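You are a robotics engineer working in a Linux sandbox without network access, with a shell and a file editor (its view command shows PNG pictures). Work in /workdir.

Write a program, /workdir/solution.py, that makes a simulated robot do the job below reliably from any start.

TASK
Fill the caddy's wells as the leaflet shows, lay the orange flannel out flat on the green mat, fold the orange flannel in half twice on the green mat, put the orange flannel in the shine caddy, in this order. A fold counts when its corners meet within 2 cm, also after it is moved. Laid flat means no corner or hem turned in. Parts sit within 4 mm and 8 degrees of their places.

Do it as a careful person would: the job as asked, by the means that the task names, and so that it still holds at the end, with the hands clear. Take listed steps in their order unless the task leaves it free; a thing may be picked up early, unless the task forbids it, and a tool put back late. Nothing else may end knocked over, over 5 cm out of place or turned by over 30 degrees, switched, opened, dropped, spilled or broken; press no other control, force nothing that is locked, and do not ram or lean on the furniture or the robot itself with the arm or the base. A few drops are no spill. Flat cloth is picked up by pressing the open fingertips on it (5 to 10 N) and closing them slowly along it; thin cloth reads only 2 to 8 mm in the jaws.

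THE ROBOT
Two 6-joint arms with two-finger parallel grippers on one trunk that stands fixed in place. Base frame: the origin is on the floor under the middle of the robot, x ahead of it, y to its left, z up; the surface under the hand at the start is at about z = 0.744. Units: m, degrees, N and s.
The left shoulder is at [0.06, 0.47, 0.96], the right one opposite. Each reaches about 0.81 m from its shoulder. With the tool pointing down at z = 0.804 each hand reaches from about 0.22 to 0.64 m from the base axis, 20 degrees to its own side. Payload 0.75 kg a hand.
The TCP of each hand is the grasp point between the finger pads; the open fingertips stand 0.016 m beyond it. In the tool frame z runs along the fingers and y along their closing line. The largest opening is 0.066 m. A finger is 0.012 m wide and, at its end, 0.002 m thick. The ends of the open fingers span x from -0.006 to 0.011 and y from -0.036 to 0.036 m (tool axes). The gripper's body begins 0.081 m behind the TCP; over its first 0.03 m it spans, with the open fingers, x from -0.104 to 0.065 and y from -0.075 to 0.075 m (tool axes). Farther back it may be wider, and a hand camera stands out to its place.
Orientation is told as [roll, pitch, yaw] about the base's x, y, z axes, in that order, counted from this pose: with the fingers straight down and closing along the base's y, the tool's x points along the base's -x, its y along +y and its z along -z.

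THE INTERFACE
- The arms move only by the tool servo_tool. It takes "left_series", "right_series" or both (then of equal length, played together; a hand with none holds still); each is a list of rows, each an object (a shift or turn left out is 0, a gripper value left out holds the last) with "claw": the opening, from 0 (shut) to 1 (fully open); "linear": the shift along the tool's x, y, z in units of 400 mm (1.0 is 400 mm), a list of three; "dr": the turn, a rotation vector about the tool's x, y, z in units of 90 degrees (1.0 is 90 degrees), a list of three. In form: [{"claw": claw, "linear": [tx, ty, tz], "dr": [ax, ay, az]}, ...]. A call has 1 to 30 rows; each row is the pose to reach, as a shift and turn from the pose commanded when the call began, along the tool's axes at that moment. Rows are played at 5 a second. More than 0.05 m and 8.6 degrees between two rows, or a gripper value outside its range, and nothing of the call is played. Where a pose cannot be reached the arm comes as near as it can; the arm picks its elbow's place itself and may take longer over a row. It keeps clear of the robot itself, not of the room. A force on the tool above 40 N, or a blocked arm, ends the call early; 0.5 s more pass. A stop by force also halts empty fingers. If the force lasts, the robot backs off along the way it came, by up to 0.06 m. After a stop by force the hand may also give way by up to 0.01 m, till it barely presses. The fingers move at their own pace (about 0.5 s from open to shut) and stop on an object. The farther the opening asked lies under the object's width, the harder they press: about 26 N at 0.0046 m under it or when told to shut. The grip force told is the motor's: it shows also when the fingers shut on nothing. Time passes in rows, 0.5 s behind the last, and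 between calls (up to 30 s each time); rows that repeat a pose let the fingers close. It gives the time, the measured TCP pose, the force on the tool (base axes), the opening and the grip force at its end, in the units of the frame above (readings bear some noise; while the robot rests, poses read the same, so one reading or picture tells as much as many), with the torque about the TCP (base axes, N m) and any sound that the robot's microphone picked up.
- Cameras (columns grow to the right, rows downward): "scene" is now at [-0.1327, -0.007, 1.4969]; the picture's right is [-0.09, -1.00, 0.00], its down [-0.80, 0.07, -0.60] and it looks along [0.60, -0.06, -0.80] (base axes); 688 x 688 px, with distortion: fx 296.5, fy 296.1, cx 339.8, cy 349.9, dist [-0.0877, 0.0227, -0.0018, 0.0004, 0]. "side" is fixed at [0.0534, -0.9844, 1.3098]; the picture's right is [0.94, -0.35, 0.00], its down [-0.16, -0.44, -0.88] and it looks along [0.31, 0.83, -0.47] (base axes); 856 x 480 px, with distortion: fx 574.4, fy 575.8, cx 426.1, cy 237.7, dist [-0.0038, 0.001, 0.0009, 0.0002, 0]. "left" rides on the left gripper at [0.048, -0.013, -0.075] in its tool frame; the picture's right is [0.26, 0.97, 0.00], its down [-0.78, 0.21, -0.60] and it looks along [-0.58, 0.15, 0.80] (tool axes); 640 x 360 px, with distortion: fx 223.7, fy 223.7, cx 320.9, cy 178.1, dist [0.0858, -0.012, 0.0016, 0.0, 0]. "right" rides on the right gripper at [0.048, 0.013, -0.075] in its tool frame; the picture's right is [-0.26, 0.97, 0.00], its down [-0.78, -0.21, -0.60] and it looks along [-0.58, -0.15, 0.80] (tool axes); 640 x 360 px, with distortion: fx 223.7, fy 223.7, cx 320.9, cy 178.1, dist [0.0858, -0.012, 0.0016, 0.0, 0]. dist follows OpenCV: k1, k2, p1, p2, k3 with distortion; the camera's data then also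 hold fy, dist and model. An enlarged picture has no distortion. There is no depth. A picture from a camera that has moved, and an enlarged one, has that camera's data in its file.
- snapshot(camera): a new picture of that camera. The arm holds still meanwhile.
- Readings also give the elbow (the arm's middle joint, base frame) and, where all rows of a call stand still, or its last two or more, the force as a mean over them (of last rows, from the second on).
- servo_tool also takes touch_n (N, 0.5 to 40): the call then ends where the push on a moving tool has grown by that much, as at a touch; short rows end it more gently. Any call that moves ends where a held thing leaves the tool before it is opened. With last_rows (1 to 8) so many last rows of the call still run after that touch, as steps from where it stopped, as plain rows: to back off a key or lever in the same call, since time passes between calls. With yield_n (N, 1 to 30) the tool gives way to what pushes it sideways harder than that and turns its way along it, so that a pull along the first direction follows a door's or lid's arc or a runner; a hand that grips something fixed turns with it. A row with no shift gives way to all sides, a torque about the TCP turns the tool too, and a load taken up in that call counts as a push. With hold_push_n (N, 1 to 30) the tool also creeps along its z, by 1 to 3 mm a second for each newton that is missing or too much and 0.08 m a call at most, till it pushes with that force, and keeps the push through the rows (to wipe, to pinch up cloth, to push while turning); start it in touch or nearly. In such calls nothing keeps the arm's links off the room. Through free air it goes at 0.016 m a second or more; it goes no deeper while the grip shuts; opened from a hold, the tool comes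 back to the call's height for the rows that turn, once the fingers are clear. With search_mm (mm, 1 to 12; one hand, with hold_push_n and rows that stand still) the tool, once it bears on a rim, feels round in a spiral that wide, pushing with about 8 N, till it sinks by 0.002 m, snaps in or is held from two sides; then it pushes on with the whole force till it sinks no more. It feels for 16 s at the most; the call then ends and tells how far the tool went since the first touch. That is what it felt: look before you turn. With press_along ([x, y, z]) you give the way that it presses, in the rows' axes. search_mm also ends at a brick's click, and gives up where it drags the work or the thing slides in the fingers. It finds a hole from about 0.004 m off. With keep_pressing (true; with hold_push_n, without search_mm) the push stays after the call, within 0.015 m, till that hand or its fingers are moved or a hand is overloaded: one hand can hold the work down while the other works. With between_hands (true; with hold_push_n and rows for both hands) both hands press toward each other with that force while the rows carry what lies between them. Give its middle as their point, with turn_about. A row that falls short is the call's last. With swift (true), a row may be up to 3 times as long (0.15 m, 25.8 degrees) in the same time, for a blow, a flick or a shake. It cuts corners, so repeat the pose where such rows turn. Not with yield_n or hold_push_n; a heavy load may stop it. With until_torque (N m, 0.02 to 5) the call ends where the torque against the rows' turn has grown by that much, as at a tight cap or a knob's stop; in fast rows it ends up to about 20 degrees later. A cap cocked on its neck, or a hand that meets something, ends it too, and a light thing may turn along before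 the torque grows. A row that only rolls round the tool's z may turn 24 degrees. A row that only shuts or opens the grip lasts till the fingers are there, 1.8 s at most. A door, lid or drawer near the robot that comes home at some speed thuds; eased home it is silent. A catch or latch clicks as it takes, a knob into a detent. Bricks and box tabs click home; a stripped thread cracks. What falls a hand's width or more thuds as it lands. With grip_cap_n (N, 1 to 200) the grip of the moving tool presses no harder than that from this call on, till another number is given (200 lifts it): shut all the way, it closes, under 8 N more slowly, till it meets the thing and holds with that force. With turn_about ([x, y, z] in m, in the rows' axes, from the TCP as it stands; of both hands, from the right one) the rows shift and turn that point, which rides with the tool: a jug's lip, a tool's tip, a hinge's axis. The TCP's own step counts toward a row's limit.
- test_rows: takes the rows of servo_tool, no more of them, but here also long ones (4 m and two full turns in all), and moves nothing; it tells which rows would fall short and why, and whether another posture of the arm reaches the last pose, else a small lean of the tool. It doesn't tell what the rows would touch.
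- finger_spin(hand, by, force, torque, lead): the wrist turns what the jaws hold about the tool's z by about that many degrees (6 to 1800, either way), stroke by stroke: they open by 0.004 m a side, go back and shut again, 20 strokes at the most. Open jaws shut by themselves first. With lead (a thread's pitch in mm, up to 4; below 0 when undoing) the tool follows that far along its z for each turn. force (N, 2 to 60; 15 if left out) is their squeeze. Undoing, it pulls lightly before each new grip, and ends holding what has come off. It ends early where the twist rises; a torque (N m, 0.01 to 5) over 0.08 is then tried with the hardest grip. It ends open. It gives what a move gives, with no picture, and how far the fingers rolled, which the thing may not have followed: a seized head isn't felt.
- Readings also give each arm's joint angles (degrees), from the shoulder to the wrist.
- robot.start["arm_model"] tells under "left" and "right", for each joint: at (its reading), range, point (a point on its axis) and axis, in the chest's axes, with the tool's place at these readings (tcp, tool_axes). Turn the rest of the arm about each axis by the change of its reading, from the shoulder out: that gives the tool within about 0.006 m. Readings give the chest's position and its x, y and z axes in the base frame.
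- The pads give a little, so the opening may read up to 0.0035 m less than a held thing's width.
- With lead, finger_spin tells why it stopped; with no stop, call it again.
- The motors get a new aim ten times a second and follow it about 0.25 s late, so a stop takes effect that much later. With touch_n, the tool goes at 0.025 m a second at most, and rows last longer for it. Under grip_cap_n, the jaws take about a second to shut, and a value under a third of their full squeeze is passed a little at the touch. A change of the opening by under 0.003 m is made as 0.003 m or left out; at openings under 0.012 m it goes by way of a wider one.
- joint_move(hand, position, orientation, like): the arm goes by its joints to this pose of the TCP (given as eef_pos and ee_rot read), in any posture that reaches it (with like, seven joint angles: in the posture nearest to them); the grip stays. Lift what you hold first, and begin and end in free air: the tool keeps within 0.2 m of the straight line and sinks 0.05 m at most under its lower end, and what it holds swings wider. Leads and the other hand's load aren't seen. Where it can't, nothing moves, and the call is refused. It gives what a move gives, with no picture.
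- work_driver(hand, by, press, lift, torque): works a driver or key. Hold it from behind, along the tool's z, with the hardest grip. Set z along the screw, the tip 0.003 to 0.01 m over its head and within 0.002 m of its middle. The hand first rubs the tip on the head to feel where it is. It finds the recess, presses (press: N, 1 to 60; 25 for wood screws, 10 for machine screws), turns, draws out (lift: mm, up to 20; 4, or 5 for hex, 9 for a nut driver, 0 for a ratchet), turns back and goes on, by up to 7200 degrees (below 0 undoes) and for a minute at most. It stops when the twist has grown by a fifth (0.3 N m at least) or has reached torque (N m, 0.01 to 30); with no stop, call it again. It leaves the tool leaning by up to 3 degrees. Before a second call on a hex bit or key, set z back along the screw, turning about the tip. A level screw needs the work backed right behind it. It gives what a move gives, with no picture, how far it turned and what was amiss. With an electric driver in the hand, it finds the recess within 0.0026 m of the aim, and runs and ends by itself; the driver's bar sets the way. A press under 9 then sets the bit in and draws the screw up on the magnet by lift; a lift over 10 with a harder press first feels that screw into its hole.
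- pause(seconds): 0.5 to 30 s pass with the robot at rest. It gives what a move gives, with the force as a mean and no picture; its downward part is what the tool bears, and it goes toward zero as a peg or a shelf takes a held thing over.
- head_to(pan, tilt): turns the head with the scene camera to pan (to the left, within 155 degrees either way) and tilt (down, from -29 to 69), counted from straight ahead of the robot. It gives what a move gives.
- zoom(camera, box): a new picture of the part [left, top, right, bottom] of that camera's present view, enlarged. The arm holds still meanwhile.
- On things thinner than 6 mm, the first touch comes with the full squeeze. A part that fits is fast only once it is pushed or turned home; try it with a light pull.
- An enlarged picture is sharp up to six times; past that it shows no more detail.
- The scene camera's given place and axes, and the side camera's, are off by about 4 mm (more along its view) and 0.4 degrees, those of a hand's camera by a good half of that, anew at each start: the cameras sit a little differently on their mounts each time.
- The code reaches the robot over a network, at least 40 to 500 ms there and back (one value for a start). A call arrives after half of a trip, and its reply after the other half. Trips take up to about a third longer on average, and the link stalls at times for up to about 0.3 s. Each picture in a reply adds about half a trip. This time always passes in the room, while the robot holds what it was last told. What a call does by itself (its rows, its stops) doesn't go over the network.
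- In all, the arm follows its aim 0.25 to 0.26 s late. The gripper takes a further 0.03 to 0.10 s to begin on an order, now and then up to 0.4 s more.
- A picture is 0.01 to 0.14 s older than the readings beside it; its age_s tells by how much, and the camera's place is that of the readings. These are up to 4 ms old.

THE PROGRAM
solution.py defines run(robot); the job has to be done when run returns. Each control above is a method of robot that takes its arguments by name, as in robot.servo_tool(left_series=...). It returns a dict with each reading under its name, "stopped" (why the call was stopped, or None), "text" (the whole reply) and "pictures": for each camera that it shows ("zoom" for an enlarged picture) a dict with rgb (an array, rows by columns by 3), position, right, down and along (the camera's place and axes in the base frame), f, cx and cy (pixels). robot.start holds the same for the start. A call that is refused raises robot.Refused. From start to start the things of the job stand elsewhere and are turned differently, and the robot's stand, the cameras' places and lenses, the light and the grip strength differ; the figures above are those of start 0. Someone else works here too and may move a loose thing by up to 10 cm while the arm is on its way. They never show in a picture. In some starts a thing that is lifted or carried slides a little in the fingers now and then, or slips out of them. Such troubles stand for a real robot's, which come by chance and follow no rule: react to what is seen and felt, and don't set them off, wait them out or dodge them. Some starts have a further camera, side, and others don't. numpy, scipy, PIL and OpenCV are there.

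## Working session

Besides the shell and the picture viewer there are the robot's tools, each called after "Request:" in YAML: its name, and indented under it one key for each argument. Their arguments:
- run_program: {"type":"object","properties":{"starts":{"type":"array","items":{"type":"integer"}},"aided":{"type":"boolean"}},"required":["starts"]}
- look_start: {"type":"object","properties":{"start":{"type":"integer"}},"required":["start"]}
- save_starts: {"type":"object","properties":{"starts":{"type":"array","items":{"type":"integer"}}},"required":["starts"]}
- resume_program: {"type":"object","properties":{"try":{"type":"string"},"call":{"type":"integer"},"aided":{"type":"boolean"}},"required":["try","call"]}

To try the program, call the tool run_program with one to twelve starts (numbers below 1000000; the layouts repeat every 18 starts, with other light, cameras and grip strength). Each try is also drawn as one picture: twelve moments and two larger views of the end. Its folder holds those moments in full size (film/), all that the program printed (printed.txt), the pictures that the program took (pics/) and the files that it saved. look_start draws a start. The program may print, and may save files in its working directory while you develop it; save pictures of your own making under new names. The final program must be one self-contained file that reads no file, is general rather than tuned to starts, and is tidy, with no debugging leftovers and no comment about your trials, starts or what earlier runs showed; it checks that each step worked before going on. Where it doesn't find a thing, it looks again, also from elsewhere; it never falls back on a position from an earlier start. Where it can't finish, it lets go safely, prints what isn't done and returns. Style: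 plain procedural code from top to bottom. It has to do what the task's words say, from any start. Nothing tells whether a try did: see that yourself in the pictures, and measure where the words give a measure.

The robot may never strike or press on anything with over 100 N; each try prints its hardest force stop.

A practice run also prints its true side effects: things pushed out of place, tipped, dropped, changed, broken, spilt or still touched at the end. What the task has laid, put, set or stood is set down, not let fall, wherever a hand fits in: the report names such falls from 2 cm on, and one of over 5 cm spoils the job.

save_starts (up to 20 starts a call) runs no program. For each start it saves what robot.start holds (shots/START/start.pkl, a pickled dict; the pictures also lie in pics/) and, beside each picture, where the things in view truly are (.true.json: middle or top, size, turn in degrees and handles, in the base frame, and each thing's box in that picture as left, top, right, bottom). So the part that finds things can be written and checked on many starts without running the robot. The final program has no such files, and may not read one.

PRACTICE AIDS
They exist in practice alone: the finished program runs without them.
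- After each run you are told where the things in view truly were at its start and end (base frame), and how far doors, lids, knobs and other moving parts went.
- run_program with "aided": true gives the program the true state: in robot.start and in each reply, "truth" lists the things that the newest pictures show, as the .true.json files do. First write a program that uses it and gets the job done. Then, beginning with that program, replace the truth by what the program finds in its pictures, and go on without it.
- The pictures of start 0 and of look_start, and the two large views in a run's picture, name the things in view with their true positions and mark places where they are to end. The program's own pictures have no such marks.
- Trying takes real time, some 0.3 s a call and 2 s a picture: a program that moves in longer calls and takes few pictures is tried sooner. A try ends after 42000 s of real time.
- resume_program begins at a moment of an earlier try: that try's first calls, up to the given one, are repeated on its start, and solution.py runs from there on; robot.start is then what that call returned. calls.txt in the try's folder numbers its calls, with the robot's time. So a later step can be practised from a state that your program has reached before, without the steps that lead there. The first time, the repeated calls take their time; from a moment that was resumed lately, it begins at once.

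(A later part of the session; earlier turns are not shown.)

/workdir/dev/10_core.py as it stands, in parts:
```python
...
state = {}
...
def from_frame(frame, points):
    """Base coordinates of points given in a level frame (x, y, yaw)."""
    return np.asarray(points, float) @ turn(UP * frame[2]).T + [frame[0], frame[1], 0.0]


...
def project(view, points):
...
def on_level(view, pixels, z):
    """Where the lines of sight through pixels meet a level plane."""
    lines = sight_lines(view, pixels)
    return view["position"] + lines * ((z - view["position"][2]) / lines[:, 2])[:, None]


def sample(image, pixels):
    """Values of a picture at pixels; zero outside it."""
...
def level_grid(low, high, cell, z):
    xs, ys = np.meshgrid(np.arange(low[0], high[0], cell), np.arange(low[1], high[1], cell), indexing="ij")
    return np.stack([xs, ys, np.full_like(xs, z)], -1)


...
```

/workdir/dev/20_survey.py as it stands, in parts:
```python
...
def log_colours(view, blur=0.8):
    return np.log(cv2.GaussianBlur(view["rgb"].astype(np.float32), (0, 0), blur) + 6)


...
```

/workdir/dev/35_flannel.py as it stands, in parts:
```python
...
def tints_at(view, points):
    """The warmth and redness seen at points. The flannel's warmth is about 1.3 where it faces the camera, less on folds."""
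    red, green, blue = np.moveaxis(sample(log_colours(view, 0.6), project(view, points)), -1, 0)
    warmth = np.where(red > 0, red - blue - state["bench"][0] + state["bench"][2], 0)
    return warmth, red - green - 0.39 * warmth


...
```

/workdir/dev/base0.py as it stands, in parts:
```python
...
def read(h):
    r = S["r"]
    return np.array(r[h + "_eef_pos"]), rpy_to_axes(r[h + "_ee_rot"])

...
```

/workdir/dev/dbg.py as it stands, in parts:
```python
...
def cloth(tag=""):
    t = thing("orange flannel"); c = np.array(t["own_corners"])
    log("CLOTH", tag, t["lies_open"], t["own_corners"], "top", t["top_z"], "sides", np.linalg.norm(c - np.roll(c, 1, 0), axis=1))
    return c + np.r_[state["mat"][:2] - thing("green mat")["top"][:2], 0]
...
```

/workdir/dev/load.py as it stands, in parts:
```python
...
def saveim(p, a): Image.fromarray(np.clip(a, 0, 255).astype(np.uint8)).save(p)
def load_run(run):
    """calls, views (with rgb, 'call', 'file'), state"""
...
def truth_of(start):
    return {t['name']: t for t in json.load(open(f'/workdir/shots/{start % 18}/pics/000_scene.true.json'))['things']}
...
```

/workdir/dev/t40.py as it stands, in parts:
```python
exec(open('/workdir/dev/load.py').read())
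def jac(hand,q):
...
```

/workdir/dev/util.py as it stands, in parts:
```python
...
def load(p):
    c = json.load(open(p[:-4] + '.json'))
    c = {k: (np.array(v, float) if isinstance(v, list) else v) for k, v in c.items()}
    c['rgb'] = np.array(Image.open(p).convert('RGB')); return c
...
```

View /workdir/pics/m.png

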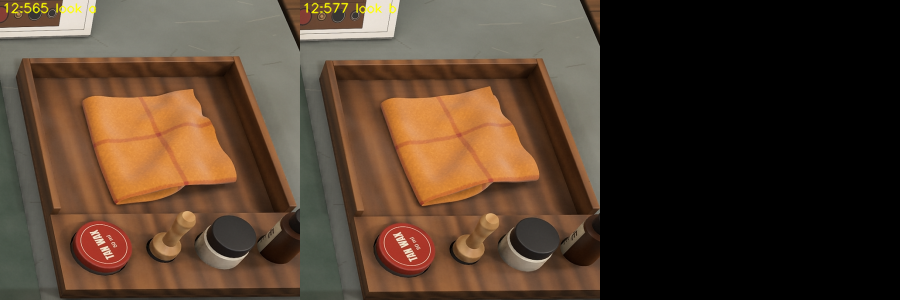

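```bash
cd /workdir
cat dev/load.py | head -40; sed -n 1,140p dev/20_survey.py
```

```text
import glob, pickle, json, os, sys
for _f in sorted(glob.glob('/workdir/dev/[1-8][0-9]_*.py')): exec(compile(open(_f).read(), _f, 'exec'))
from PIL import Image
np.set_printoptions(precision=4, suppress=True, linewidth=220)
def saveim(p, a): Image.fromarray(np.clip(a, 0, 255).astype(np.uint8)).save(p)
def load_run(run):
    """calls, views (with rgb, 'call', 'file'), state"""
    calls, views, st = pickle.load(open(run + '/log.pkl', 'rb'))
    fs = [f for f in sorted(glob.glob(run + '/pics/*.png'), key=lambda f: int(os.path.basename(f).split('_')[0])) if not os.path.basename(f).startswith('000')]
    out = []; fs = fs[len(fs) - len(views):]
    for (k, v), f in zip(views, fs):
        v = dict(v); v['rgb'] = np.array(Image.open(f).convert('RGB')); v['call'] = k; v['file'] = f; v.pop('colours', None); out.append(v)
    assert len(fs) == len(views), (len(fs), len(views))
    return calls, out, st
def truth_of(start):
    return {t['name']: t for t in json.load(open(f'/workdir/shots/{start % 18}/pics/000_scene.true.json'))['things']}
def num(run): return int(run.rstrip('/').split('start')[-1])
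def tool_view(v):
    return placed(v, v['mount'][0], v['mount'][1])
def replay_aims(calls):
    """commanded pose per hand after each call (valid while no stops)"""
    aim={}; out=[]
    for name,args,rep in calls:
        if name=='joint_move':
            aim[args['hand']]=(np.array(args['position']),Rotation.from_euler('xyz',args['orientation'],degrees=True).as_matrix()@FINGERS_DOWN)
        if name=='servo_tool':
            for h in HANDS:
                if h+'_series' in args and h in aim:
                    r=args[h+'_series'][-1]; p,R=aim[h]
                    aim[h]=(p+R@np.array(r.get('linear',[0,0,0]))*.4, R@turn(np.array(r.get('dr',[0,0,0]))*math.pi/2))
                    if rep['stopped'] or 'hold_push_n' in args: aim.pop(h)
        out.append(dict(aim))
    return out
def rep_pose(rep,h):
    return np.array(rep[h+'_eef_pos']),Rotation.from_euler('xyz',rep[h+'_ee_rot'],degrees=True).as_matrix()@FINGERS_DOWN
def jac(h,q):
    p,R=pose_of(h,q); J=np.zeros((6,6))
    for i in range(6):
        p2,R2=pose_of(h,q+np.eye(6)[i]*1e-5); J[:3,i]=(p2-p)/1e-5; J[3:,i]=turn_between(R,R2)/1e-5
    return J

# ---------------------------------------------------------------- the mat and the caddy

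BENCH_Z, MAT_Z, TRAY_Z, DECK_Z, WALL_Z = 0.740, 0.744, 0.746, 0.759, 0.770
MAT_HALF = 0.18
CADDY_HALF = np.array([0.1475, 0.125])
DECK_BACK = -0.06  # where the deck with the wells meets the tray, along the caddy
WELLS = np.array([[-0.1025, 0.083], [-0.1025, 0.020], [-0.1025, -0.037], [-0.1025, -0.095]])
WELL_RADII = np.array([0.029, 0.015, 0.023, 0.0175])
BENCH_LOW, BENCH_HIGH = (0.17, -0.75), (0.85, 0.80)  # the part of the bench that is searched


def log_colours(view, blur=0.8):
    return np.log(cv2.GaussianBlur(view["rgb"].astype(np.float32), (0, 0), blur) + 6)


def patches(mask, smallest):
    """The connected parts of a mask, largest first."""
    count, labels, stats, _ = cv2.connectedComponentsWithStats(mask.astype(np.uint8), connectivity=4)
    order = sorted(range(1, count), key=lambda k: -stats[k, cv2.CC_STAT_AREA])
    return [labels == k for k in order if stats[k, cv2.CC_STAT_AREA] >= smallest]


def opened(mask, size):
    kernel = cv2.getStructuringElement(cv2.MORPH_ELLIPSE, (size, size))
    return cv2.morphologyEx(mask.astype(np.uint8), cv2.MORPH_OPEN, kernel) > 0


def filled(mask):
    outlines, _ = cv2.findContours(mask.astype(np.uint8), cv2.RETR_EXTERNAL, cv2.CHAIN_APPROX_SIMPLE)
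    return cv2.drawContours(np.zeros(mask.shape, np.uint8), outlines, -1, 1, cv2.FILLED) > 0


def bench_colour(colours):
    """The most common pale, nearly grey colour among these."""
    colours = colours.reshape(-1, 3)
    grey = colours[(np.ptp(colours, axis=1) < 0.3) & (colours.mean(1) > np.median(colours.mean(1)) - 0.1)]
    return np.median(grey, axis=0)


def bench_seen(view):
    """The colour of the grey bench in a wide view."""
    pixels = project(view, level_grid((PLATFORM_X + 0.06, BENCH_LOW[1]), BENCH_HIGH, 0.005, BENCH_Z).reshape(-1, 3))
    return bench_colour(sample(log_colours(view), pixels[sample(free_of_fingers(view), pixels) > 0.99]))


def spot_mat(view):
    """The rough frame of the mat: a dark green square of the right size, whose near edge may be hidden."""
    cell = 0.003
    grid = level_grid(BENCH_LOW, BENCH_HIGH, cell, MAT_Z)
    colours = sample(log_colours(view), project(view, grid))
    tint = colours - bench_colour(colours)
    green = tint[..., 1] - (tint[..., 0] + tint[..., 2]) / 2
    for patch in patches(opened((tint.mean(-1) < -0.25) & (green > 0.045), 5), 0.05 / cell ** 2):
        points = grid[patch]
        yaw = wrapped(math.radians(cv2.minAreaRect(points[:, :2].astype(np.float32))[2]), math.pi / 2)
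        low, high = np.percentile(to_frame((0, 0, yaw), points), [0.5, 99.5], axis=0)
        if abs(high[1] - low[1] - 2 * MAT_HALF) < 0.04:
            middle = from_frame((0, 0, yaw), [high[0] - MAT_HALF, (low[1] + high[1]) / 2, 0])
            return np.array([middle[0], middle[1], yaw])
    return None


def spot_caddy(view, mat):
    """The rough frame of the caddy: a wooden oblong of the right size beside the mat. Its near edge may be hidden."""
    cell = 0.003
    grid = level_grid(BENCH_LOW, BENCH_HIGH, cell, DECK_Z)
    colours = sample(log_colours(view), project(view, grid))
    tint = colours - bench_colour(colours)
    wood = np.where((tint[..., 0] - tint[..., 1] > 0.15) & (tint[..., 0] - tint[..., 2] < 1.0), 1.0, -1.0)
    wood = np.float32(wood * (grid[..., 0] > hidden_before(view)))
    best, found = 0.4, None
    for yaw in np.radians(np.arange(-30, 31, 2)):
        offsets = level_grid((-70 * cell,) * 2, (70.5 * cell,) * 2, cell, 0.0)
        beyond = (np.abs(to_frame((0, 0, yaw), offsets)[..., :2]) - CADDY_HALF - (0.011, 0.008)).max(-1)
        pattern = (-np.sign(beyond) * (np.abs(beyond) < 0.015)).astype(np.float32)
        scores = cv2.filter2D(wood, -1, pattern / np.abs(pattern).sum(), borderType=cv2.BORDER_CONSTANT)
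        scores *= np.linalg.norm(grid[..., :2] - mat[:2], axis=-1) < 0.47
        if scores.max() > best:
            best, found = scores.max(), np.r_[grid.reshape(-1, 3)[scores.argmax(), :2], yaw]
    return found


def box_outline(view, frame, half, top, count):
    """Points and outward normals, in its frame, along the outline that a low box shows against the bench."""
    eye = to_frame(frame, view["position"])
    points, normals = [], []
    for axis, sign in ((0, 1), (0, -1), (1, 1), (1, -1)):
        side = np.zeros((count, 3))
        side[:, axis] = sign * half[axis]
        side[:, 1 - axis] = np.linspace(-0.94, 0.94, count) * half[1 - axis]
        side[:, 2] = BENCH_Z if sign * eye[axis] > half[axis] else top(side)
        points.append(side)
        normals.append(np.tile(sign * np.eye(3)[axis], (count, 1)))
    return np.concatenate(points), np.concatenate(normals)


def ring(radius, count):
    normals = np.array([heading(angle) for angle in np.linspace(0, 2 * math.pi, count, endpoint=False)])
    return radius * normals, normals


def well_outlines(numbers):
    rings = [ring(WELL_RADII[k], 28) for k in numbers]
    return (np.concatenate([points + np.r_[WELLS[k], DECK_Z] for k, (points, _) in zip(numbers, rings)]),
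            np.concatenate([normals for _, normals in rings]))


# Points that enclose a finger, in tool axes, with y counted outward from its gripping face.
FINGER = np.array([[0.0095, -0.0015, 0.017], [-0.003, -0.0015, 0.017], [0.0095, 0.004, 0.017], [0.019, 0.026, -0.030],
                   [0.027, 0.025, -0.046], [0.025, 0.026, -0.058], [0.024, -0.001, -0.050], [-0.024, -0.001, -0.056],
                   [-0.024, 0.045, -0.060], [0.010, 0.045, -0.060]])


def free_of_fingers(view):
    """A mask of the pixels that the camera's own hand does not cover."""
    mask = np.ones(view["rgb"].shape[:2], np.float32)
    mask[:2], mask[-2:], mask[:, :2], mask[:, -2:] = 0, 0, 0, 0
    if "hand" in view:
        for sign in (1, -1):
            pixels = project(in_tool_frame(view), (FINGER + [0, view["opening"] / 2, 0]) * [1, sign, 1])
            cv2.fillConvexPoly(mask, cv2.convexHull(np.round(pixels).astype(np.int32)), 0)
    return mask


def find_edges(view, points, normals, reach, strength, free, tangents=None):
    """Searches across each outline point for its edge. Gives the points found, their pixels and pixel normals."""
    colours = view.setdefault("colours", None)
    if colours is None:
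        colours = view["colours"] = log_colours(view)
    tangents = np.cross(normals, UP) if tangents is None else tangents
    pixels = project(view, points)
    along = project(view, points + 0.0005 * tangents) - pixels
    across = along[:, ::-1] * [-1, 1] / (np.linalg.norm(along, axis=1, keepdims=True) + 1e-9)
    across *= np.sign(((project(view, points + 0.0005 * normals) - pixels) * across).sum(1, keepdims=True))
    offsets = np.arange(-reach - 2.0, reach + 2.1, 0.5)
    line = pixels[:, None] + offsets[None, :, None] * across[:, None]
    values, usable = sample(colours, line), sample(free, line) > 0.99
    usable = usable[:, :-8] & usable[:, 8:]
    scores = strength(values[:, :-8], values[:, 8:]) * usable
```

```bash
cd /workdir && cat > dev/t42.py <<'E'
exec(open('/workdir/dev/load.py').read())
tiles=[]
for run,k in (('runs/069_start12',-1),):
    calls,views,st=load_run(run); state.update(st)
    v=views[k]
    g=from_frame(state["caddy"],level_grid((-0.15,-0.15),(0.17,0.15),0.001,0.75))
    c=sample(log_colours(v,0.6),project(v,g))-state["bench"]
    w,r=tints_at(v,g)
    rgb=sample(v['rgb'],project(v,g))
    f=lambda a,lo,hi: np.repeat(((a-lo)/(hi-lo)*255)[...,None],3,-1)
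    tiles=[rgb,f(w,0.4,1.5),f(c[...,0],-0.8,0.6)]
    for name,sl in (('cloth',np.s_[150:230,110:200]),('floor',np.s_[265:280,60:240]),('floor2',np.s_[100:250,235:255]),('rim',np.s_[100:280,269:273]),('deck',np.s_[70:85,40:120])):
        print(name,np.percentile(w[sl],[1,50,99]),np.percentile(c[sl][...,0],[1,50,99]),np.percentile(c[sl][...,1],[1,50,99]))
saveim('pics/m.png',np.concatenate([t[::-1,::-1] for t in tiles],1))
E
python3 dev/t42.py
```

```text
cloth [0.7147 1.0342 1.2257] [0.1948 0.4429 0.5013] [-0.3591  0.0021  0.1384]
floor [0.5575 0.6925 0.9378] [-0.414  -0.1834  0.2296] [-0.7783 -0.5777 -0.1906]
floor2 [0.5127 0.6057 0.7896] [-0.3764 -0.1449  0.0867] [-0.7258 -0.4999 -0.28  ]
rim [0.451  0.5427 0.6298] [-0.8464 -0.7082 -0.5428] [-1.1308 -1.0125 -0.8703]
deck [-0.0144  0.078   0.6395] [-1.289  -0.7582  0.1185] [-1.5909 -0.8057  0.0094]
```

View /workdir/pics/m.png

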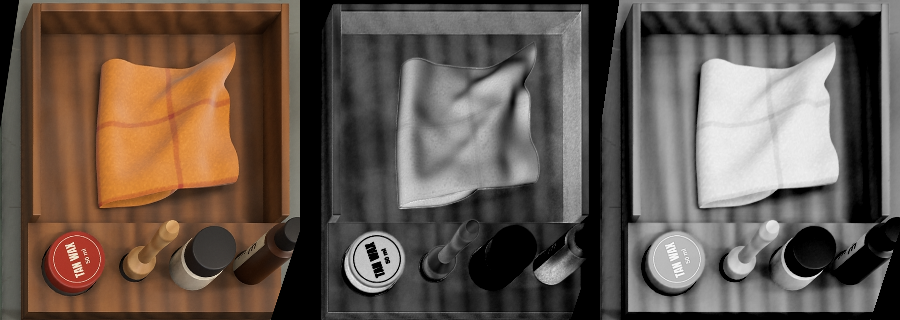

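```bash
cd /workdir && ls -d runs/03[3-5]* runs/02[0-5]* && cat dev/peeks.py && python3 dev/peeks.py 6 200 "look" runs/034_start12 runs/034_start1 runs/034_start9 2>&1 | tail -2
```

```text
runs/020_start12
runs/021_start12
runs/022_start12
runs/023_start12
runs/024_start1
runs/024_start14
runs/024_start7
runs/025_start14
runs/033_start1
runs/033_start12
runs/033_start9
runs/034_start12
runs/035_start12
# peeks.py cols width tags(comma) run:from-to ... : montage of tagged views
exec(open('dev/load.py').read())
cols,w,tags=int(sys.argv[1]),int(sys.argv[2]),sys.argv[3].split(','); ims=[]
for a in sys.argv[4:]:
    run,_,rng=a.partition(':'); lo,hi=map(int,rng.split('-')) if rng else (0,1e9)
    calls,views,st=load_run(run)
    for v in views:
        n=int(os.path.basename(v['file']).split('_')[0])
        if lo<=n<=hi and v.get('tag','').startswith(tuple(tags)):
            im=v['rgb']; h=int(w*im.shape[0]/im.shape[1]); im=cv2.resize(im,(w,h),interpolation=cv2.INTER_AREA)
            cv2.putText(im,'%d:%d %s'%(num(run),n,v.get('tag','')),(2,12),0,.42,(255,255,0),1,cv2.LINE_AA); ims.append(im)
rows=[ims[i:i+cols] for i in range(0,len(ims),cols)]; out=[]
for r in rows:
    h=max(i.shape[0] for i in r); row=np.zeros((h,w*cols,3),np.uint8)
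    for j,i in enumerate(r): row[:i.shape[0],j*w:j*w+w]=i
    out.append(row)
saveim('pics/m.png',np.vstack(out))
  File "<string>", line 8, in load_run
FileNotFoundError: [Errno 2] No such file or directory: 'runs/034_start1/log.pkl'
```

```bash
cd /workdir && python3 - <<'E'
exec(open('dev/load.py').read())
tiles=[]
for n in range(18):
    s=pickle.load(open(f'shots/{n}/start.pkl','rb')); v=s['pictures']['scene']
    t=truth_of(n)['orange flannel']; m=np.array(t['middle'])
    g=level_grid(m[:2]-0.13,m[:2]+0.13,0.26/150,0.75)[:150,:150]
    im=np.ascontiguousarray(sample(v['rgb'],project(v,g))[::-1,::-1])
    for c in t['own_corners']:
        p=on_level(v,project(v,np.array([c])),0.75)[0]; q=(m[:2]+0.13-p[:2])/0.26*150
        cv2.circle(im,(int(q[1]),int(q[0])),3,(0,0,255) if c[2]>0.7445 else (0,255,255),1)
    cv2.putText(im,'%d %.2f,%.2f'%(n,m[0],m[1]),(2,12),0,.4,(255,255,0),1,cv2.LINE_AA)
    tiles.append(im)
A=np.vstack([np.hstack(tiles[i:i+6]) for i in (0,6,12)])
saveim('pics/m2.png',A)
E
python3 dev/peeks.py 6 170 "look" runs/034_start12 2>&1 | tail -2; grep -E "FIRST|SECOND|STRETCH|CLOTH look" runs/034_start12/log.txt | cut -c1-130
```

```text
292 t518 CLOTH look round0 area 0.900 sides [275. 218. 260. 279.] gaps [ 1.  3. 17.  2.] 0.91 [[0.177, 0.037, 0.738], [0.43, 0.102
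292 t518 FIRST (array([0.4342, 0.1065, 0.745 ]), np.float64(0.6985010280217314)) True
306 t545 CLOTH look round1 area 0.926 sides [266. 211. 278. 299.] gaps [ 1.  2. 24.  3.] 0.93 [[0.179, 0.046, 0.739], [0.435, 0.10
306 t545 FIRST (array([0.4337, 0.1097, 0.745 ]), np.float64(0.8256404981683105)) True
319 t564 CLOTH look held area 0.902 sides [248. 212. 285. 303.] gaps [12.  3. 27.  1.] 0.9 [[0.184, 0.053, 0.741], [0.428, 0.084, 
319 t564 SECOND (array([ 0.5117, -0.1347,  0.745 ]), np.float64(0.8406166840851463), np.float64(0.8092954329136182))
331 t589 STRETCH 0.197 0.196 [0.0026, 0.0029]
332 t590 STRETCH 0.212 0.208 [0.0027, 0.0029]
333 t591 STRETCH 0.227 0.211 [0.0027, 0.0029]
347 t615 CLOTH look round2 area 1.017 sides [274. 264. 275. 274.] gaps [1. 5. 6. 1.] 0.97 [[0.236, 0.084, 0.745], [0.504, 0.079, 0
347 t615 FIRST (array([0.2358, 0.0871, 0.745 ]), np.float64(0.7951093127744518)) True
360 t632 CLOTH look held area 0.685 sides [208. 147. 251. 376.] gaps [ 5.  1. 49. 52.] 0.89 [[0.247, 0.076, 0.781], [0.499, 0.082,
360 t632 SECOND (array([ 0.2233, -0.1697,  0.745 ]), np.float64(0.7166058882418219), np.float64(0.6766609721987161))
372 t653 STRETCH 0.198 0.197 [0.0026, 0.0019]
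373 t654 STRETCH 0.213 0.204 [0.0026, 0.0019]
374 t655 STRETCH 0.228 0.208 [0.0026, 0.0019]
388 t678 CLOTH look round3 area 1.035 sides [272. 273. 277. 273.] gaps [1. 3. 1. 0.] 0.98 [[0.233, 0.078, 0.747], [0.505, 0.074, 0
388 t678 FIRST (array([0.2323, 0.0817, 0.745 ]), np.float64(0.6948795440936252)) True
400 t694 CLOTH look held area 0.675 sides [223. 146. 226. 371.] gaps [ 1.  1. 37. 57.] 0.9 [[0.247, 0.074, 0.782], [0.492, 0.081, 
400 t694 SECOND (array([ 0.2223, -0.1797,  0.745 ]), np.float64(0.7632391671427103), np.float64(0.7648114938717916))
413 t716 STRETCH 0.202 0.201 [0.0026, 0.0019]
414 t717 STRETCH 0.217 0.209 [0.0026, 0.002]
415 t718 STRETCH 0.232 0.217 [0.0026, 0.0024]
429 t741 CLOTH look last area 1.008 sides [267. 267. 277. 270.] gaps [4. 7. 1. 1.] 0.96 [[0.236, 0.073, 0.746], [0.501, 0.079, 0.7Traceback (most recent call last):
  File "<stdin>", line 5, in <module>
KeyError: 'middle'
```

View /workdir/pics/m2.png

```text
The path /workdir/pics/m2.png does not exist. Please provide a valid path.
```

View /workdir/pics/m.png

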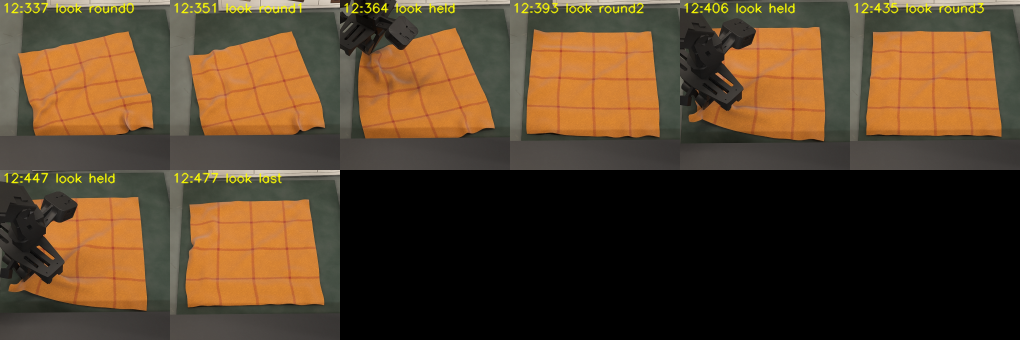

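```bash
cd /workdir && python3 - <<'E'
exec(open('dev/load.py').read())
tiles=[]
print(truth_of(0)['orange flannel'])
for n in range(18):
    s=pickle.load(open(f'shots/{n}/start.pkl','rb')); v=s['pictures']['scene']
    t=truth_of(n)['orange flannel']; m=np.array(t.get('middle',t.get('position',t.get('top'))))
    g=level_grid(m[:2]-0.13,m[:2]+0.13,0.26/150,0.75)[:150,:150]
    im=np.ascontiguousarray(sample(v['rgb'],project(v,g))[::-1,::-1])
    for c in t['own_corners']:
        p=on_level(v,project(v,np.array([c])),0.75)[0]; q=(m[:2]+0.13-p[:2])/0.26*150
        cv2.circle(im,(int(q[1]),int(q[0])),3,(0,0,255) if c[2]>0.7445 else (0,255,255),1)
    cv2.putText(im,'%d %.2f,%.2f'%(n,m[0],m[1]),(2,12),0,.4,(255,255,0),1,cv2.LINE_AA)
    tiles.append(im)
A=np.vstack([np.hstack(tiles[i:i+6]) for i in (0,6,12)])
saveim('pics/m2.png',A)
E
```

```text
{'name': 'orange flannel', 'centre': [0.436, 0.156, 0.757], 'corners': [[0.343, 0.207, 0.759], [0.437, 0.058, 0.741], [0.505, 0.1, 0.753], [0.442, 0.235, 0.774]], 'top_z': 0.786, 'own_corners': [[0.471, 0.136, 0.741], [0.437, 0.058, 0.741], [0.481, 0.072, 0.742], [0.361, 0.2, 0.741]], 'lies_open': 0.32, 'box': [243, 331, 303, 381]}Traceback (most recent call last):
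  File "<stdin>", line 7, in <module>
IndexError: too many indices for array: array is 0-dimensional, but 1 were indexed
```

```bash
cd /workdir && python3 - <<'E'
exec(open('dev/load.py').read())
tiles=[]
for n in range(18):
    s=pickle.load(open(f'shots/{n}/start.pkl','rb')); v=s['pictures']['scene']
    t=truth_of(n)['orange flannel']; m=np.array(t['centre'])
    g=level_grid(m[:2]-0.13,m[:2]+0.13,0.26/150,0.75)[:150,:150]
    im=np.ascontiguousarray(sample(v['rgb'],project(v,g))[::-1,::-1])
    for c in t['own_corners']:
        p=on_level(v,project(v,np.array([c])),0.75)[0]; q=(m[:2]+0.13-p[:2])/0.26*150
        cv2.circle(im,(int(q[1]),int(q[0])),3,(0,0,255) if c[2]>0.7445 else (0,255,255),1)
    cv2.putText(im,'%d %.2f,%.2f'%(n,m[0],m[1]),(2,12),0,.4,(255,255,0),1,cv2.LINE_AA)
    tiles.append(im)
A=np.vstack([np.hstack(tiles[i:i+6]) for i in (0,6,12)])
saveim('pics/m2.png',A)
E
```

```text
(no output)
```

View /workdir/pics/m2.png

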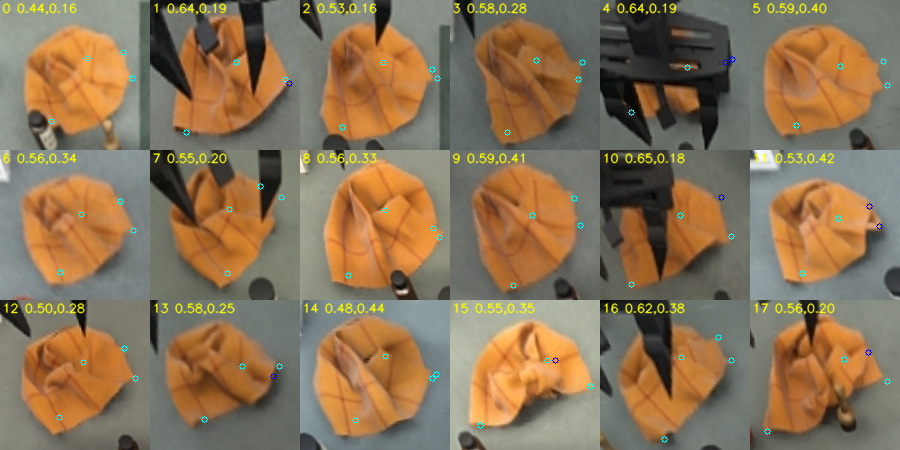

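```bash
cd /workdir && sed -n 255,368p dev/20_survey.py; sed -n 175,434p dev/30_parts.py; cat dev/e20.py
```

```text
    return frame if np.sum(np.abs(fit.fun) < 1.5) > 30 else None


def find_caddy(wells):
    """Finds the caddy anew, given the numbers of its empty wells, and gives an enlarged picture of it."""
    for attempt in range(3):
        wide = scene_view()
        state["bench"], rough = bench_seen(wide), spot_caddy(wide, state["mat"])
        if rough is not None:
            view = scene_zoom(corners_of(rough, CADDY_HALF + 0.03, DECK_Z + 0.01))
            found = fit_caddy(view, rough, wells)
            if found is not None:
                state["caddy"] = found
                return view
    raise Trouble("the caddy was not found")


# ---------------------------------------------------------------- calibrating the arms

# Poses from which each hand's camera sees the mat and the caddy: x and y from the mat's middle, z, facing, lean.
LOOKOUTS = {
    "left": [(0.03, 0.30, 0.92, -10, 0), (-0.11, 0.32, 0.93, -40, 5), (0.0, 0.15, 0.89, -100, 10),
             (-0.03, 0.12, 0.90, -70, 5), (-0.20, 0.15, 0.91, -80, 25), (0.03, -0.08, 0.92, -60, 25),
             (-0.10, -0.07, 0.95, -30, 10), (-0.11, 0.01, 0.89, 30, 30)],
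    "right": [(-0.10, -0.38, 0.89, 30, -5), (0.05, -0.41, 0.91, 110, 25), (-0.14, -0.16, 0.89, 100, 0),
              (0.0, 0.0, 0.90, 110, 10), (-0.07, -0.10, 0.89, 50, 10), (-0.03, 0.02, 0.94, 10, 0),
              (-0.03, 0.0, 0.90, -35, 10), (-0.12, -0.19, 0.89, -20, 25)]}


def lookout(hand, x, y, z, facing, lean):
    position = from_frame(state["mat"], [x, y, z])
    position[0] = max(position[0], PLATFORM_X + 0.05)
    out = outward(hand, position)
    axes = tool_axes(state["mat"][2] + math.radians(facing), out * math.radians(lean))
    for _ in range(30):
        if not within_reach(hand, position + 0.02 * out, axes):
            position = position - 0.01 * out
    return position, axes


# The outline of each open fingertip as the right hand's camera sees it, in the plane of the tips (tool x and y).
TIP_OUTLINES = ([(0.0028, 0.0454), (0.0074, 0.0333), (0.0073, 0.0319), (-0.0025, 0.0317), (-0.0161, 0.0363)],
                [(0.0030, -0.0513), (0.0073, -0.0349), (0.0073, -0.0334), (-0.0020, -0.0332), (-0.0139, -0.0410)])


def tip_edges(view, reach):
    """Edge marks on the open fingertips, which show how the camera sits on its mount."""
    def dark_to_light(inner, outer):
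        return np.clip((outer - inner).mean(-1) - 0.4, 0, 0.3)

    points, normals = [], []
    for outline in TIP_OUTLINES:
        corners = np.array([[x, -y * SIDE[view["hand"]], TIP] for x, y in outline])
        inside = corners[[0, 2, 3, 4]].mean(0) + [0, 0.003 * np.sign(corners[0, 1]), 0]
        for a, b in ((0, 1), (2, 3), (3, 4)):
            normal = unit(np.cross(corners[b] - corners[a], UP))
            for share in np.linspace(0.25, 0.75, 4):
                points.append(corners[a] + share * (corners[b] - corners[a]))
                normals.append(normal * np.sign(normal @ (points[-1] - inside)))
    points = np.array(points)
    good, pixels, across = find_edges(in_tool_frame(view), points, np.array(normals), reach, dark_to_light,
                                      np.ones(view["rgb"].shape[:2], np.float32))
    return points[good], pixels, across


# Expected sizes of: joint offsets, give under load, backlash, shift of the arm's foot, of the tool, of the camera,
# and turn of the camera.
ERROR_SPREAD = np.r_[[0.03] * 6, 1e-4, 0.01, 0.01, 0.03, 0.03, 0.03, [1e-4] * 3, [0.004] * 3, [0.004] * 3, [0.001] * 3,
                     [0.0025] * 3, [0.003] * 3]


def fit_arm(views):
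    """The errors of an arm's readings, from its camera's views of the mat, the caddy and its own fingertips."""
    guess = np.zeros(30)
    for reach in (34, 22, 12, 7, 4, 3):
        marks = []
        for view in views:
            seen = corrected_hand(view, guess * ERROR_SPREAD)
            free = free_of_fingers(seen)
            mat, caddy = mat_edges(seen, state["mat"], reach, free), caddy_edges(seen, state["caddy"], reach, free,
                                                                                 range(4) if reach < 8 else ())
            marks.append((view, (np.r_[from_frame(state["mat"], mat[0]), from_frame(state["caddy"], caddy[0])],
                                 np.r_[mat[1], caddy[1]], np.r_[mat[2], caddy[2]]), tip_edges(seen, min(reach, 9))))

        def misses(x):
            rows = [2 * x]
            for view, bench, tips in marks:
                seen = corrected_hand(view, x * ERROR_SPREAD)
                rows += [edge_misses(seen, *bench), edge_misses(in_tool_frame(seen), *tips)]
            return np.concatenate(rows)

        fit = least_squares(misses, guess, loss="soft_l1" if reach > 20 else "cauchy", f_scale=max(1.5, reach / 5),
                            ftol=1e-4, max_nfev=25)
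        guess = fit.x
    return guess * ERROR_SPREAD, fit.fun[30:]


def calibrate(hand):
    """Shows the mat and the caddy to a hand's camera from several poses and learns where the hand truly is."""
    views = []
    for attempt in range(3):
        for number, (x, y, z, facing, lean) in enumerate(LOOKOUTS[hand]):
            position, axes = lookout(hand, x, y, z + 0.02 * attempt, facing + 7 * attempt, lean)
            if number == 0:
                move(hand, at_height(position, 1.0), axes, step=0.045, swing=True)
            move(hand, position, axes, step=0.04, swing=True)
            views.append(hand_view(hand))
        errors, misses = fit_arm(views)
        if np.sum(np.abs(misses) < 1.5) > max(0.7 * len(misses), 45 * len(views)):
            state["errors"][hand] = errors
            state["goal"][hand] = hand_pose(hand)
            return
    raise Trouble(f"the {hand} hand's camera did not see the mat well enough")

    """The foot of an upright part in the fingers, in tool axes, after any slide that the hand's camera shows."""
    position, axes = view["tool"]
    slides = np.arange(-0.003, 0.025, 0.001)
    scores = match_part(view, part, position + axes @ foot - np.outer(slides, UP), UP, 0.003)
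    log("HELD", "%.3f %.2f %.2f" % (slides[scores.argmax()], scores.max(), scores[:7].max()), opening(view["hand"]))
    return foot - slides[scores.argmax()] * UP @ axes * (scores.max() > max(0.3, scores[:7].max() + 0.1))


def well_place(number):
    return from_frame(state["caddy"], np.r_[WELLS[number], TRAY_Z])


def well_seen(view, number, foot):
    """Where a well is, from the arc of its rim that a hand's camera sees past the part held over it, or None."""
    place, free = well_place(number), free_of_fingers(view)
    body = [ring(radius + 0.0005, 16)[0] + z * UP for z, radius in zip(*PARTS[number]["profile"])]
    covered = project(view, view["tool"][0] + view["tool"][1] @ foot + np.concatenate(body))
    cv2.fillConvexPoly(free, cv2.convexHull(np.int32(covered)), 0)
    circle, normals = ring(WELL_RADII[number], 90)
    for reach in (12, 6, 3):
        good, pixels, across = find_edges(view, at_height(place, DECK_Z) + circle, normals, reach, well_to_wood, free)
        fit = least_squares(lambda x: np.r_[edge_misses(view, at_height(x, DECK_Z) + circle[good], pixels, across),
                                            (x - well_place(number)[:2]) / 0.003],
                            place[:2], loss="soft_l1", x_scale=0.002)
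        place = at_height(fit.x, TRAY_Z)
    log("WELL", 1000 * (place - well_place(number)), np.sum(np.abs(fit.fun[:-2]) < 1.0))
    return place if np.sum(np.abs(fit.fun[:-2]) < 1.0) >= 12 else None


def look_at_wells():
    """Finds the caddy and notes which wells hold their parts. The hands must be out of the way."""
    view = find_caddy([k for k in range(4) if k not in state["filled"]])
    matches = [spot_part(view, part, around(well_place(k), 0.006, 0.002)) for k, part in enumerate(PARTS)]
    state["filled"] = [k for k, (score, place, _) in enumerate(matches)
                       if score > 0.42 and np.linalg.norm(place - well_place(k)) < 0.006]
    log("WELLS", state["filled"], [("%.2f" % m[0], np.round(1000 * (m[1] - well_place(k))[:2])) for k, m in enumerate(matches)])


# ---------------------------------------------------------------- filling the wells

CLEAR_Z = BENCH_Z + 0.1  # over the tallest part
PITCHES = np.radians([0, -8, 8, -16, 16, 24, 32])


def open_width(part):
    return min(2 * part["radius"] + 0.018, FULL_OPENING)


def holds(hand):
    return opening(hand) > 0.008


def hand_room(pose, width, things):
    """How far the hand, open this wide, stays from things: upright cylinders, each as x, y, radius and top."""
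    x, y, radius, top = np.transpose(things)
    points = np.stack([np.c_[x, y, np.maximum(top - drop, BENCH_Z)] for drop in (0.0, 0.02, 0.04)])
    along, across, deep = np.moveaxis((points - pose[0]) @ pose[1], -1, 0)
    rise = TIP - deep
    front, back = (np.where(rise < start, 0.008 + 0.3 * rise, size) for start, size in ((0.09, 0.13), (0.07, 0.07)))
    room = np.hypot(np.maximum(np.maximum(-along - front, along - back), 0),
                    np.maximum(np.abs(across) - np.minimum(width / 2 + 0.004 + 0.55 * rise, 0.08), 0)) - radius
    return room.min(initial=0.015, where=rise > -0.005)


def best_grip(hand, part, place, things, pitches):
    """The tool axes and pitch that leave the fingers round a standing part most room, the wrist turned little."""
    natural, tips, width = bearing(outward(hand, place)), place + part["grip"] * UP, open_width(part)
    options = sorted((0.002 * abs(roll) + 0.012 * abs(pitch)
                      - hand_room(tips_at(tips, pitched(natural + roll, pitch)), width, things), natural + roll, pitch)
                     for roll in np.radians(np.arange(-120, 121, 10)) for pitch in pitches)
    for _, facing, pitch in options:
        if is_free(hand, *tips_at(tips, pitched(facing, pitch)), width):
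            return pitched(facing, pitch), pitch
    return None, None


def over(hand, point, axes):
    """The pose with the fingertips at a point, drawn toward the shoulder if the arm can't reach that."""
    position = tips_at(point, axes)[0]
    for _ in range(20):
        if not within_reach(hand, position, axes):
            position = position - 0.004 * outward(hand, position)
    return position, axes


def withdraw(hand, part):
    """Opens the jaws and lifts the hand over all parts."""
    set_jaws({hand: open_width(part)}, 2)
    move(hand, *over(hand, at_height(held_point(hand), CLEAR_Z), state["goal"][hand][1]), step=0.015)
    reset_aim(hand)


def grip_point(part, place, axis, axes):
    if axis[2]:
        return place + part["grip"] * UP
    return foot_of(part, place, axis) + part["waist"] * axis + 0.007 * axes[:, 2]


def pick(hand, part, place, axis, axes):
    """Grips a part, guided by the hand's camera. Gives its foot in the tool's axes, or None with the hand up."""
    set_jaws({hand: open_width(part)})
    approach({hand: over(hand, at_height(grip_point(part, place, axis, axes), CLEAR_Z), axes)}, 0.0)
    top = place[2] + (part["height"] if axis[2] else 2 * part["radius"]) + 0.012
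    for _ in range(2):
        seen = close_look(hand, part, place, axis)
        if seen is None:
            break
        axes = turn(UP * (1 - axis[2]) * (bearing(seen[1]) - bearing(axis))) @ axes
        place, axis = seen
        if move(hand, *tips_at(at_height(grip_point(part, place, axis, axes), top), axes), step=0.015)["stopped"]:
            break
    else:
        settle([hand], 0.0015, 2)
        if not move(hand, *tips_at(grip_point(part, place, axis, axes), axes), step=0.01)["stopped"]:
            settle([hand], 0.001, 2)
            set_jaws({hand: 0.0}, 2)
            show(hand, "gripped")
            if abs(opening(hand) + 0.0015 - 2 * part["radius"]) < 0.005:
                position, axes = hand_pose(hand)
                return (foot_of(part, place, axis) - position) @ axes * [1, 0, 1]
    withdraw(hand, part)
    return None


def carry(hand, foot, points, axes, step=0.018):
    """Takes a held part's foot through points. False if the part is lost."""
    for point in points:
        if holds(hand):
            move(hand, *over(hand, point + axes @ (FINGERTIP - foot), axes), step=step)
    return holds(hand)


def lift(hand, foot, end, things):
    """Lifts a held part over the things that lie on its way to a point. Gives that point at this height."""
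    position, axes = state["goal"][hand]
    start = position + axes @ foot
    x, y, radius, top = np.transpose(things)
    along, across, _ = to_frame(np.r_[start[:2], bearing(end - start)], np.c_[x, y, top]).T
    near = (along > 0) & (along < np.linalg.norm(end - start) + 0.06) & (np.abs(across) < radius + 0.06)
    height = top.max(initial=MAT_Z + 0.005, where=near) + 0.025
    carry(hand, foot, [at_height(start, height)], axes)
    return at_height(end, height)


def stand_on_mat(hand, part, foot, spot, axes, things):
    """Carries a held part to a spot, lowers it till it bears and lets go. False if it was lost on the way."""
    held = carry(hand, foot, [lift(hand, foot, spot, things), spot + 0.022 * UP], axes)
    if held:
        play({hand: [state["aim"][hand]] * 9}, **push_down([hand], 3.0))
        show(hand, "stood")
        held = holds(hand)
    withdraw(hand, part)
    return held


def stand_up(part, place, axis, spot, things):
    """Takes a fallen part with the fingers slanting toward its foot, tips it upright and stands it at a spot."""
    options = []
    for slant, skew, hand in itertools.product(np.radians([-35, -25, -12, 0, 15]), (0, 0.15, -0.15, 0.3, -0.3), HANDS):
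        axes = pitched(bearing(axis) + skew, slant)
        pose = tips_at(grip_point(part, place, axis, axes), axes)
        if is_free(hand, *pose, open_width(part)):
            options.append((slant + abs(skew) - 60 * min(hand_room(pose, open_width(part), things), 0.004),
                            slant, skew, hand))
    if not options:
        return
    _, slant, skew, hand = min(options)
    axes = pitched(bearing(axis) + skew, slant)
    log("STAND UP", hand, slant, skew)
    park([other(hand)])
    foot = pick(hand, part, place, axis, axes)
    if foot is not None:
        carry(hand, foot, [at_height(foot_of(part, place, axis), CLEAR_Z)], axes)
        for pitch, facing in itertools.product(slant + np.radians(np.arange(90, 0, -4)), (1.9, 2.2, 1.6, 2.5)):
            axes = pitched(-SIDE[hand] * facing, pitch)
            if is_free(hand, spot + part["radius"] * math.cos(pitch - slant) * UP - axes @ foot, axes):
                break
        log("TIPPED", math.degrees(pitch - slant), facing)
        carry(hand, foot, [at_height(spot, CLEAR_Z)], axes)
        stand_on_mat(hand, part, foot, spot + part["radius"] * math.cos(pitch - slant) * UP, axes, things)


def insert(number, foot, axes, things):
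    """Carries the part in the right hand over the tray to its well and sinks it in. False if it didn't go in."""
    def depth():
        position, frame = hand_pose("right")
        return DECK_Z - (position + frame @ foot)[2]

    part, behind = PARTS[number], 0.075 * heading(state["caddy"][2])
    entry = lift("right", foot, from_frame(state["caddy"], [WELLS[0, 0], CADDY_HALF[1], 0.0]) + behind, things)
    lookout_point = at_height(well_place(number) - 0.008 * level(axes[:, 0]), DECK_Z + 0.045)
    if not carry("right", foot, [entry, lookout_point + behind, lookout_point], axes):
        return False
    view = hand_view("right")
    foot = held_foot(view, part, foot)
    well = well_seen(view, number, foot)
    if well is None or not carry("right", foot, [at_height(well, DECK_Z + 0.005)], axes, 0.012):
        return False
    settle(["right"], 0.0006)
    show("right", "over well")
    carry("right", foot, [at_height(well, DECK_Z - 0.0045)], axes, 0.002)
    show("right", "tried %.4f" % depth())
    deepest = min(part["grip"] - 0.004, DECK_Z - TRAY_Z - 0.001)  # the fingertips must stay out of the well
    if depth() > 0.004 and state["readings"]["right_wrist_force"][2] < 9.0:
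        carry("right", foot, [at_height(well, DECK_Z - deepest)], axes, 0.003)
    elif holds("right") and deepest > 0.01:
        play({"right": [state["aim"]["right"]] * 3}, search_mm=4, **push_down(["right"], 6.0))
        take_stock("right")
    show("right", "seated %.4f" % depth())
    return depth() > 0.65 * deepest


def fill_well(number):
    """One try at a well: the left hand stands the part on the mat, where the right hand takes it."""
    part = PARTS[number]
    spot = np.array([max(0.32, state["mat"][0] - 0.14), -0.015, MAT_Z])
    place, axis, things = find_part(number)
    if not axis[2]:
        stand_up(part, place, axis, spot, things)
        return
    well_axes, pitch = best_grip("right", part, well_place(number), things, PITCHES)
    if well_axes is None:
        raise Trouble(f"the well of the {part['name']} is out of reach")
    log("WELL GRIP", pitch, math.degrees(attitude(well_axes)[0]))
    if best_grip("right", part, place, things, [pitch])[0] is None:
        hand = min(HANDS, key=lambda hand: np.linalg.norm(place - SHOULDER[hand]))
        axes, first_pitch = best_grip(hand, part, place, things, PITCHES)
        if axes is None:
            raise Trouble(f"the {part['name']} is out of reach")
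        park([other(hand)])
        foot = pick(hand, part, place, UP, axes)
        axes = best_grip(hand, part, spot, things, [first_pitch])[0]
        if foot is None or not stand_on_mat(hand, part, foot, spot, axes, things):
            return
        place = spot
    park(["left"])
    axes = best_grip("right", part, place, things, [pitch])[0]
    foot = pick("right", part, place, UP, axes)
    if foot is None:
        return
    if not insert(number, foot, well_axes, things) and holds("right"):
        carry("right", foot, [at_height(held_point("right"), CLEAR_Z + 0.02)], well_axes)
        reset_aim("right")
        stand_on_mat("right", part, foot, spot, best_grip("right", part, spot, things, [pitch])[0], things)
    else:
        withdraw("right", part)


def fill_wells():
    """Fills the wells in the leaflet's order, looking at all of them after each try."""
    state["filled"], state["doubted"] = [], {}
    for _ in range(20):
        park(HANDS)
        look_at_wells()
        empty = [number for number in range(4) if number not in state["filled"]]
        mark("wells%d" % _)
        if not empty:
            return
        fill_well(empty[0])
    raise Trouble("the wells could not all be filled")

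@guarded
def run(robot):
    prepare(robot)
    fill_wells()
    mark("filled")
    f, c = seen("look")
    PEEK.update(["hang"])
    open_out(f)
    f, c = seen("look square")
```

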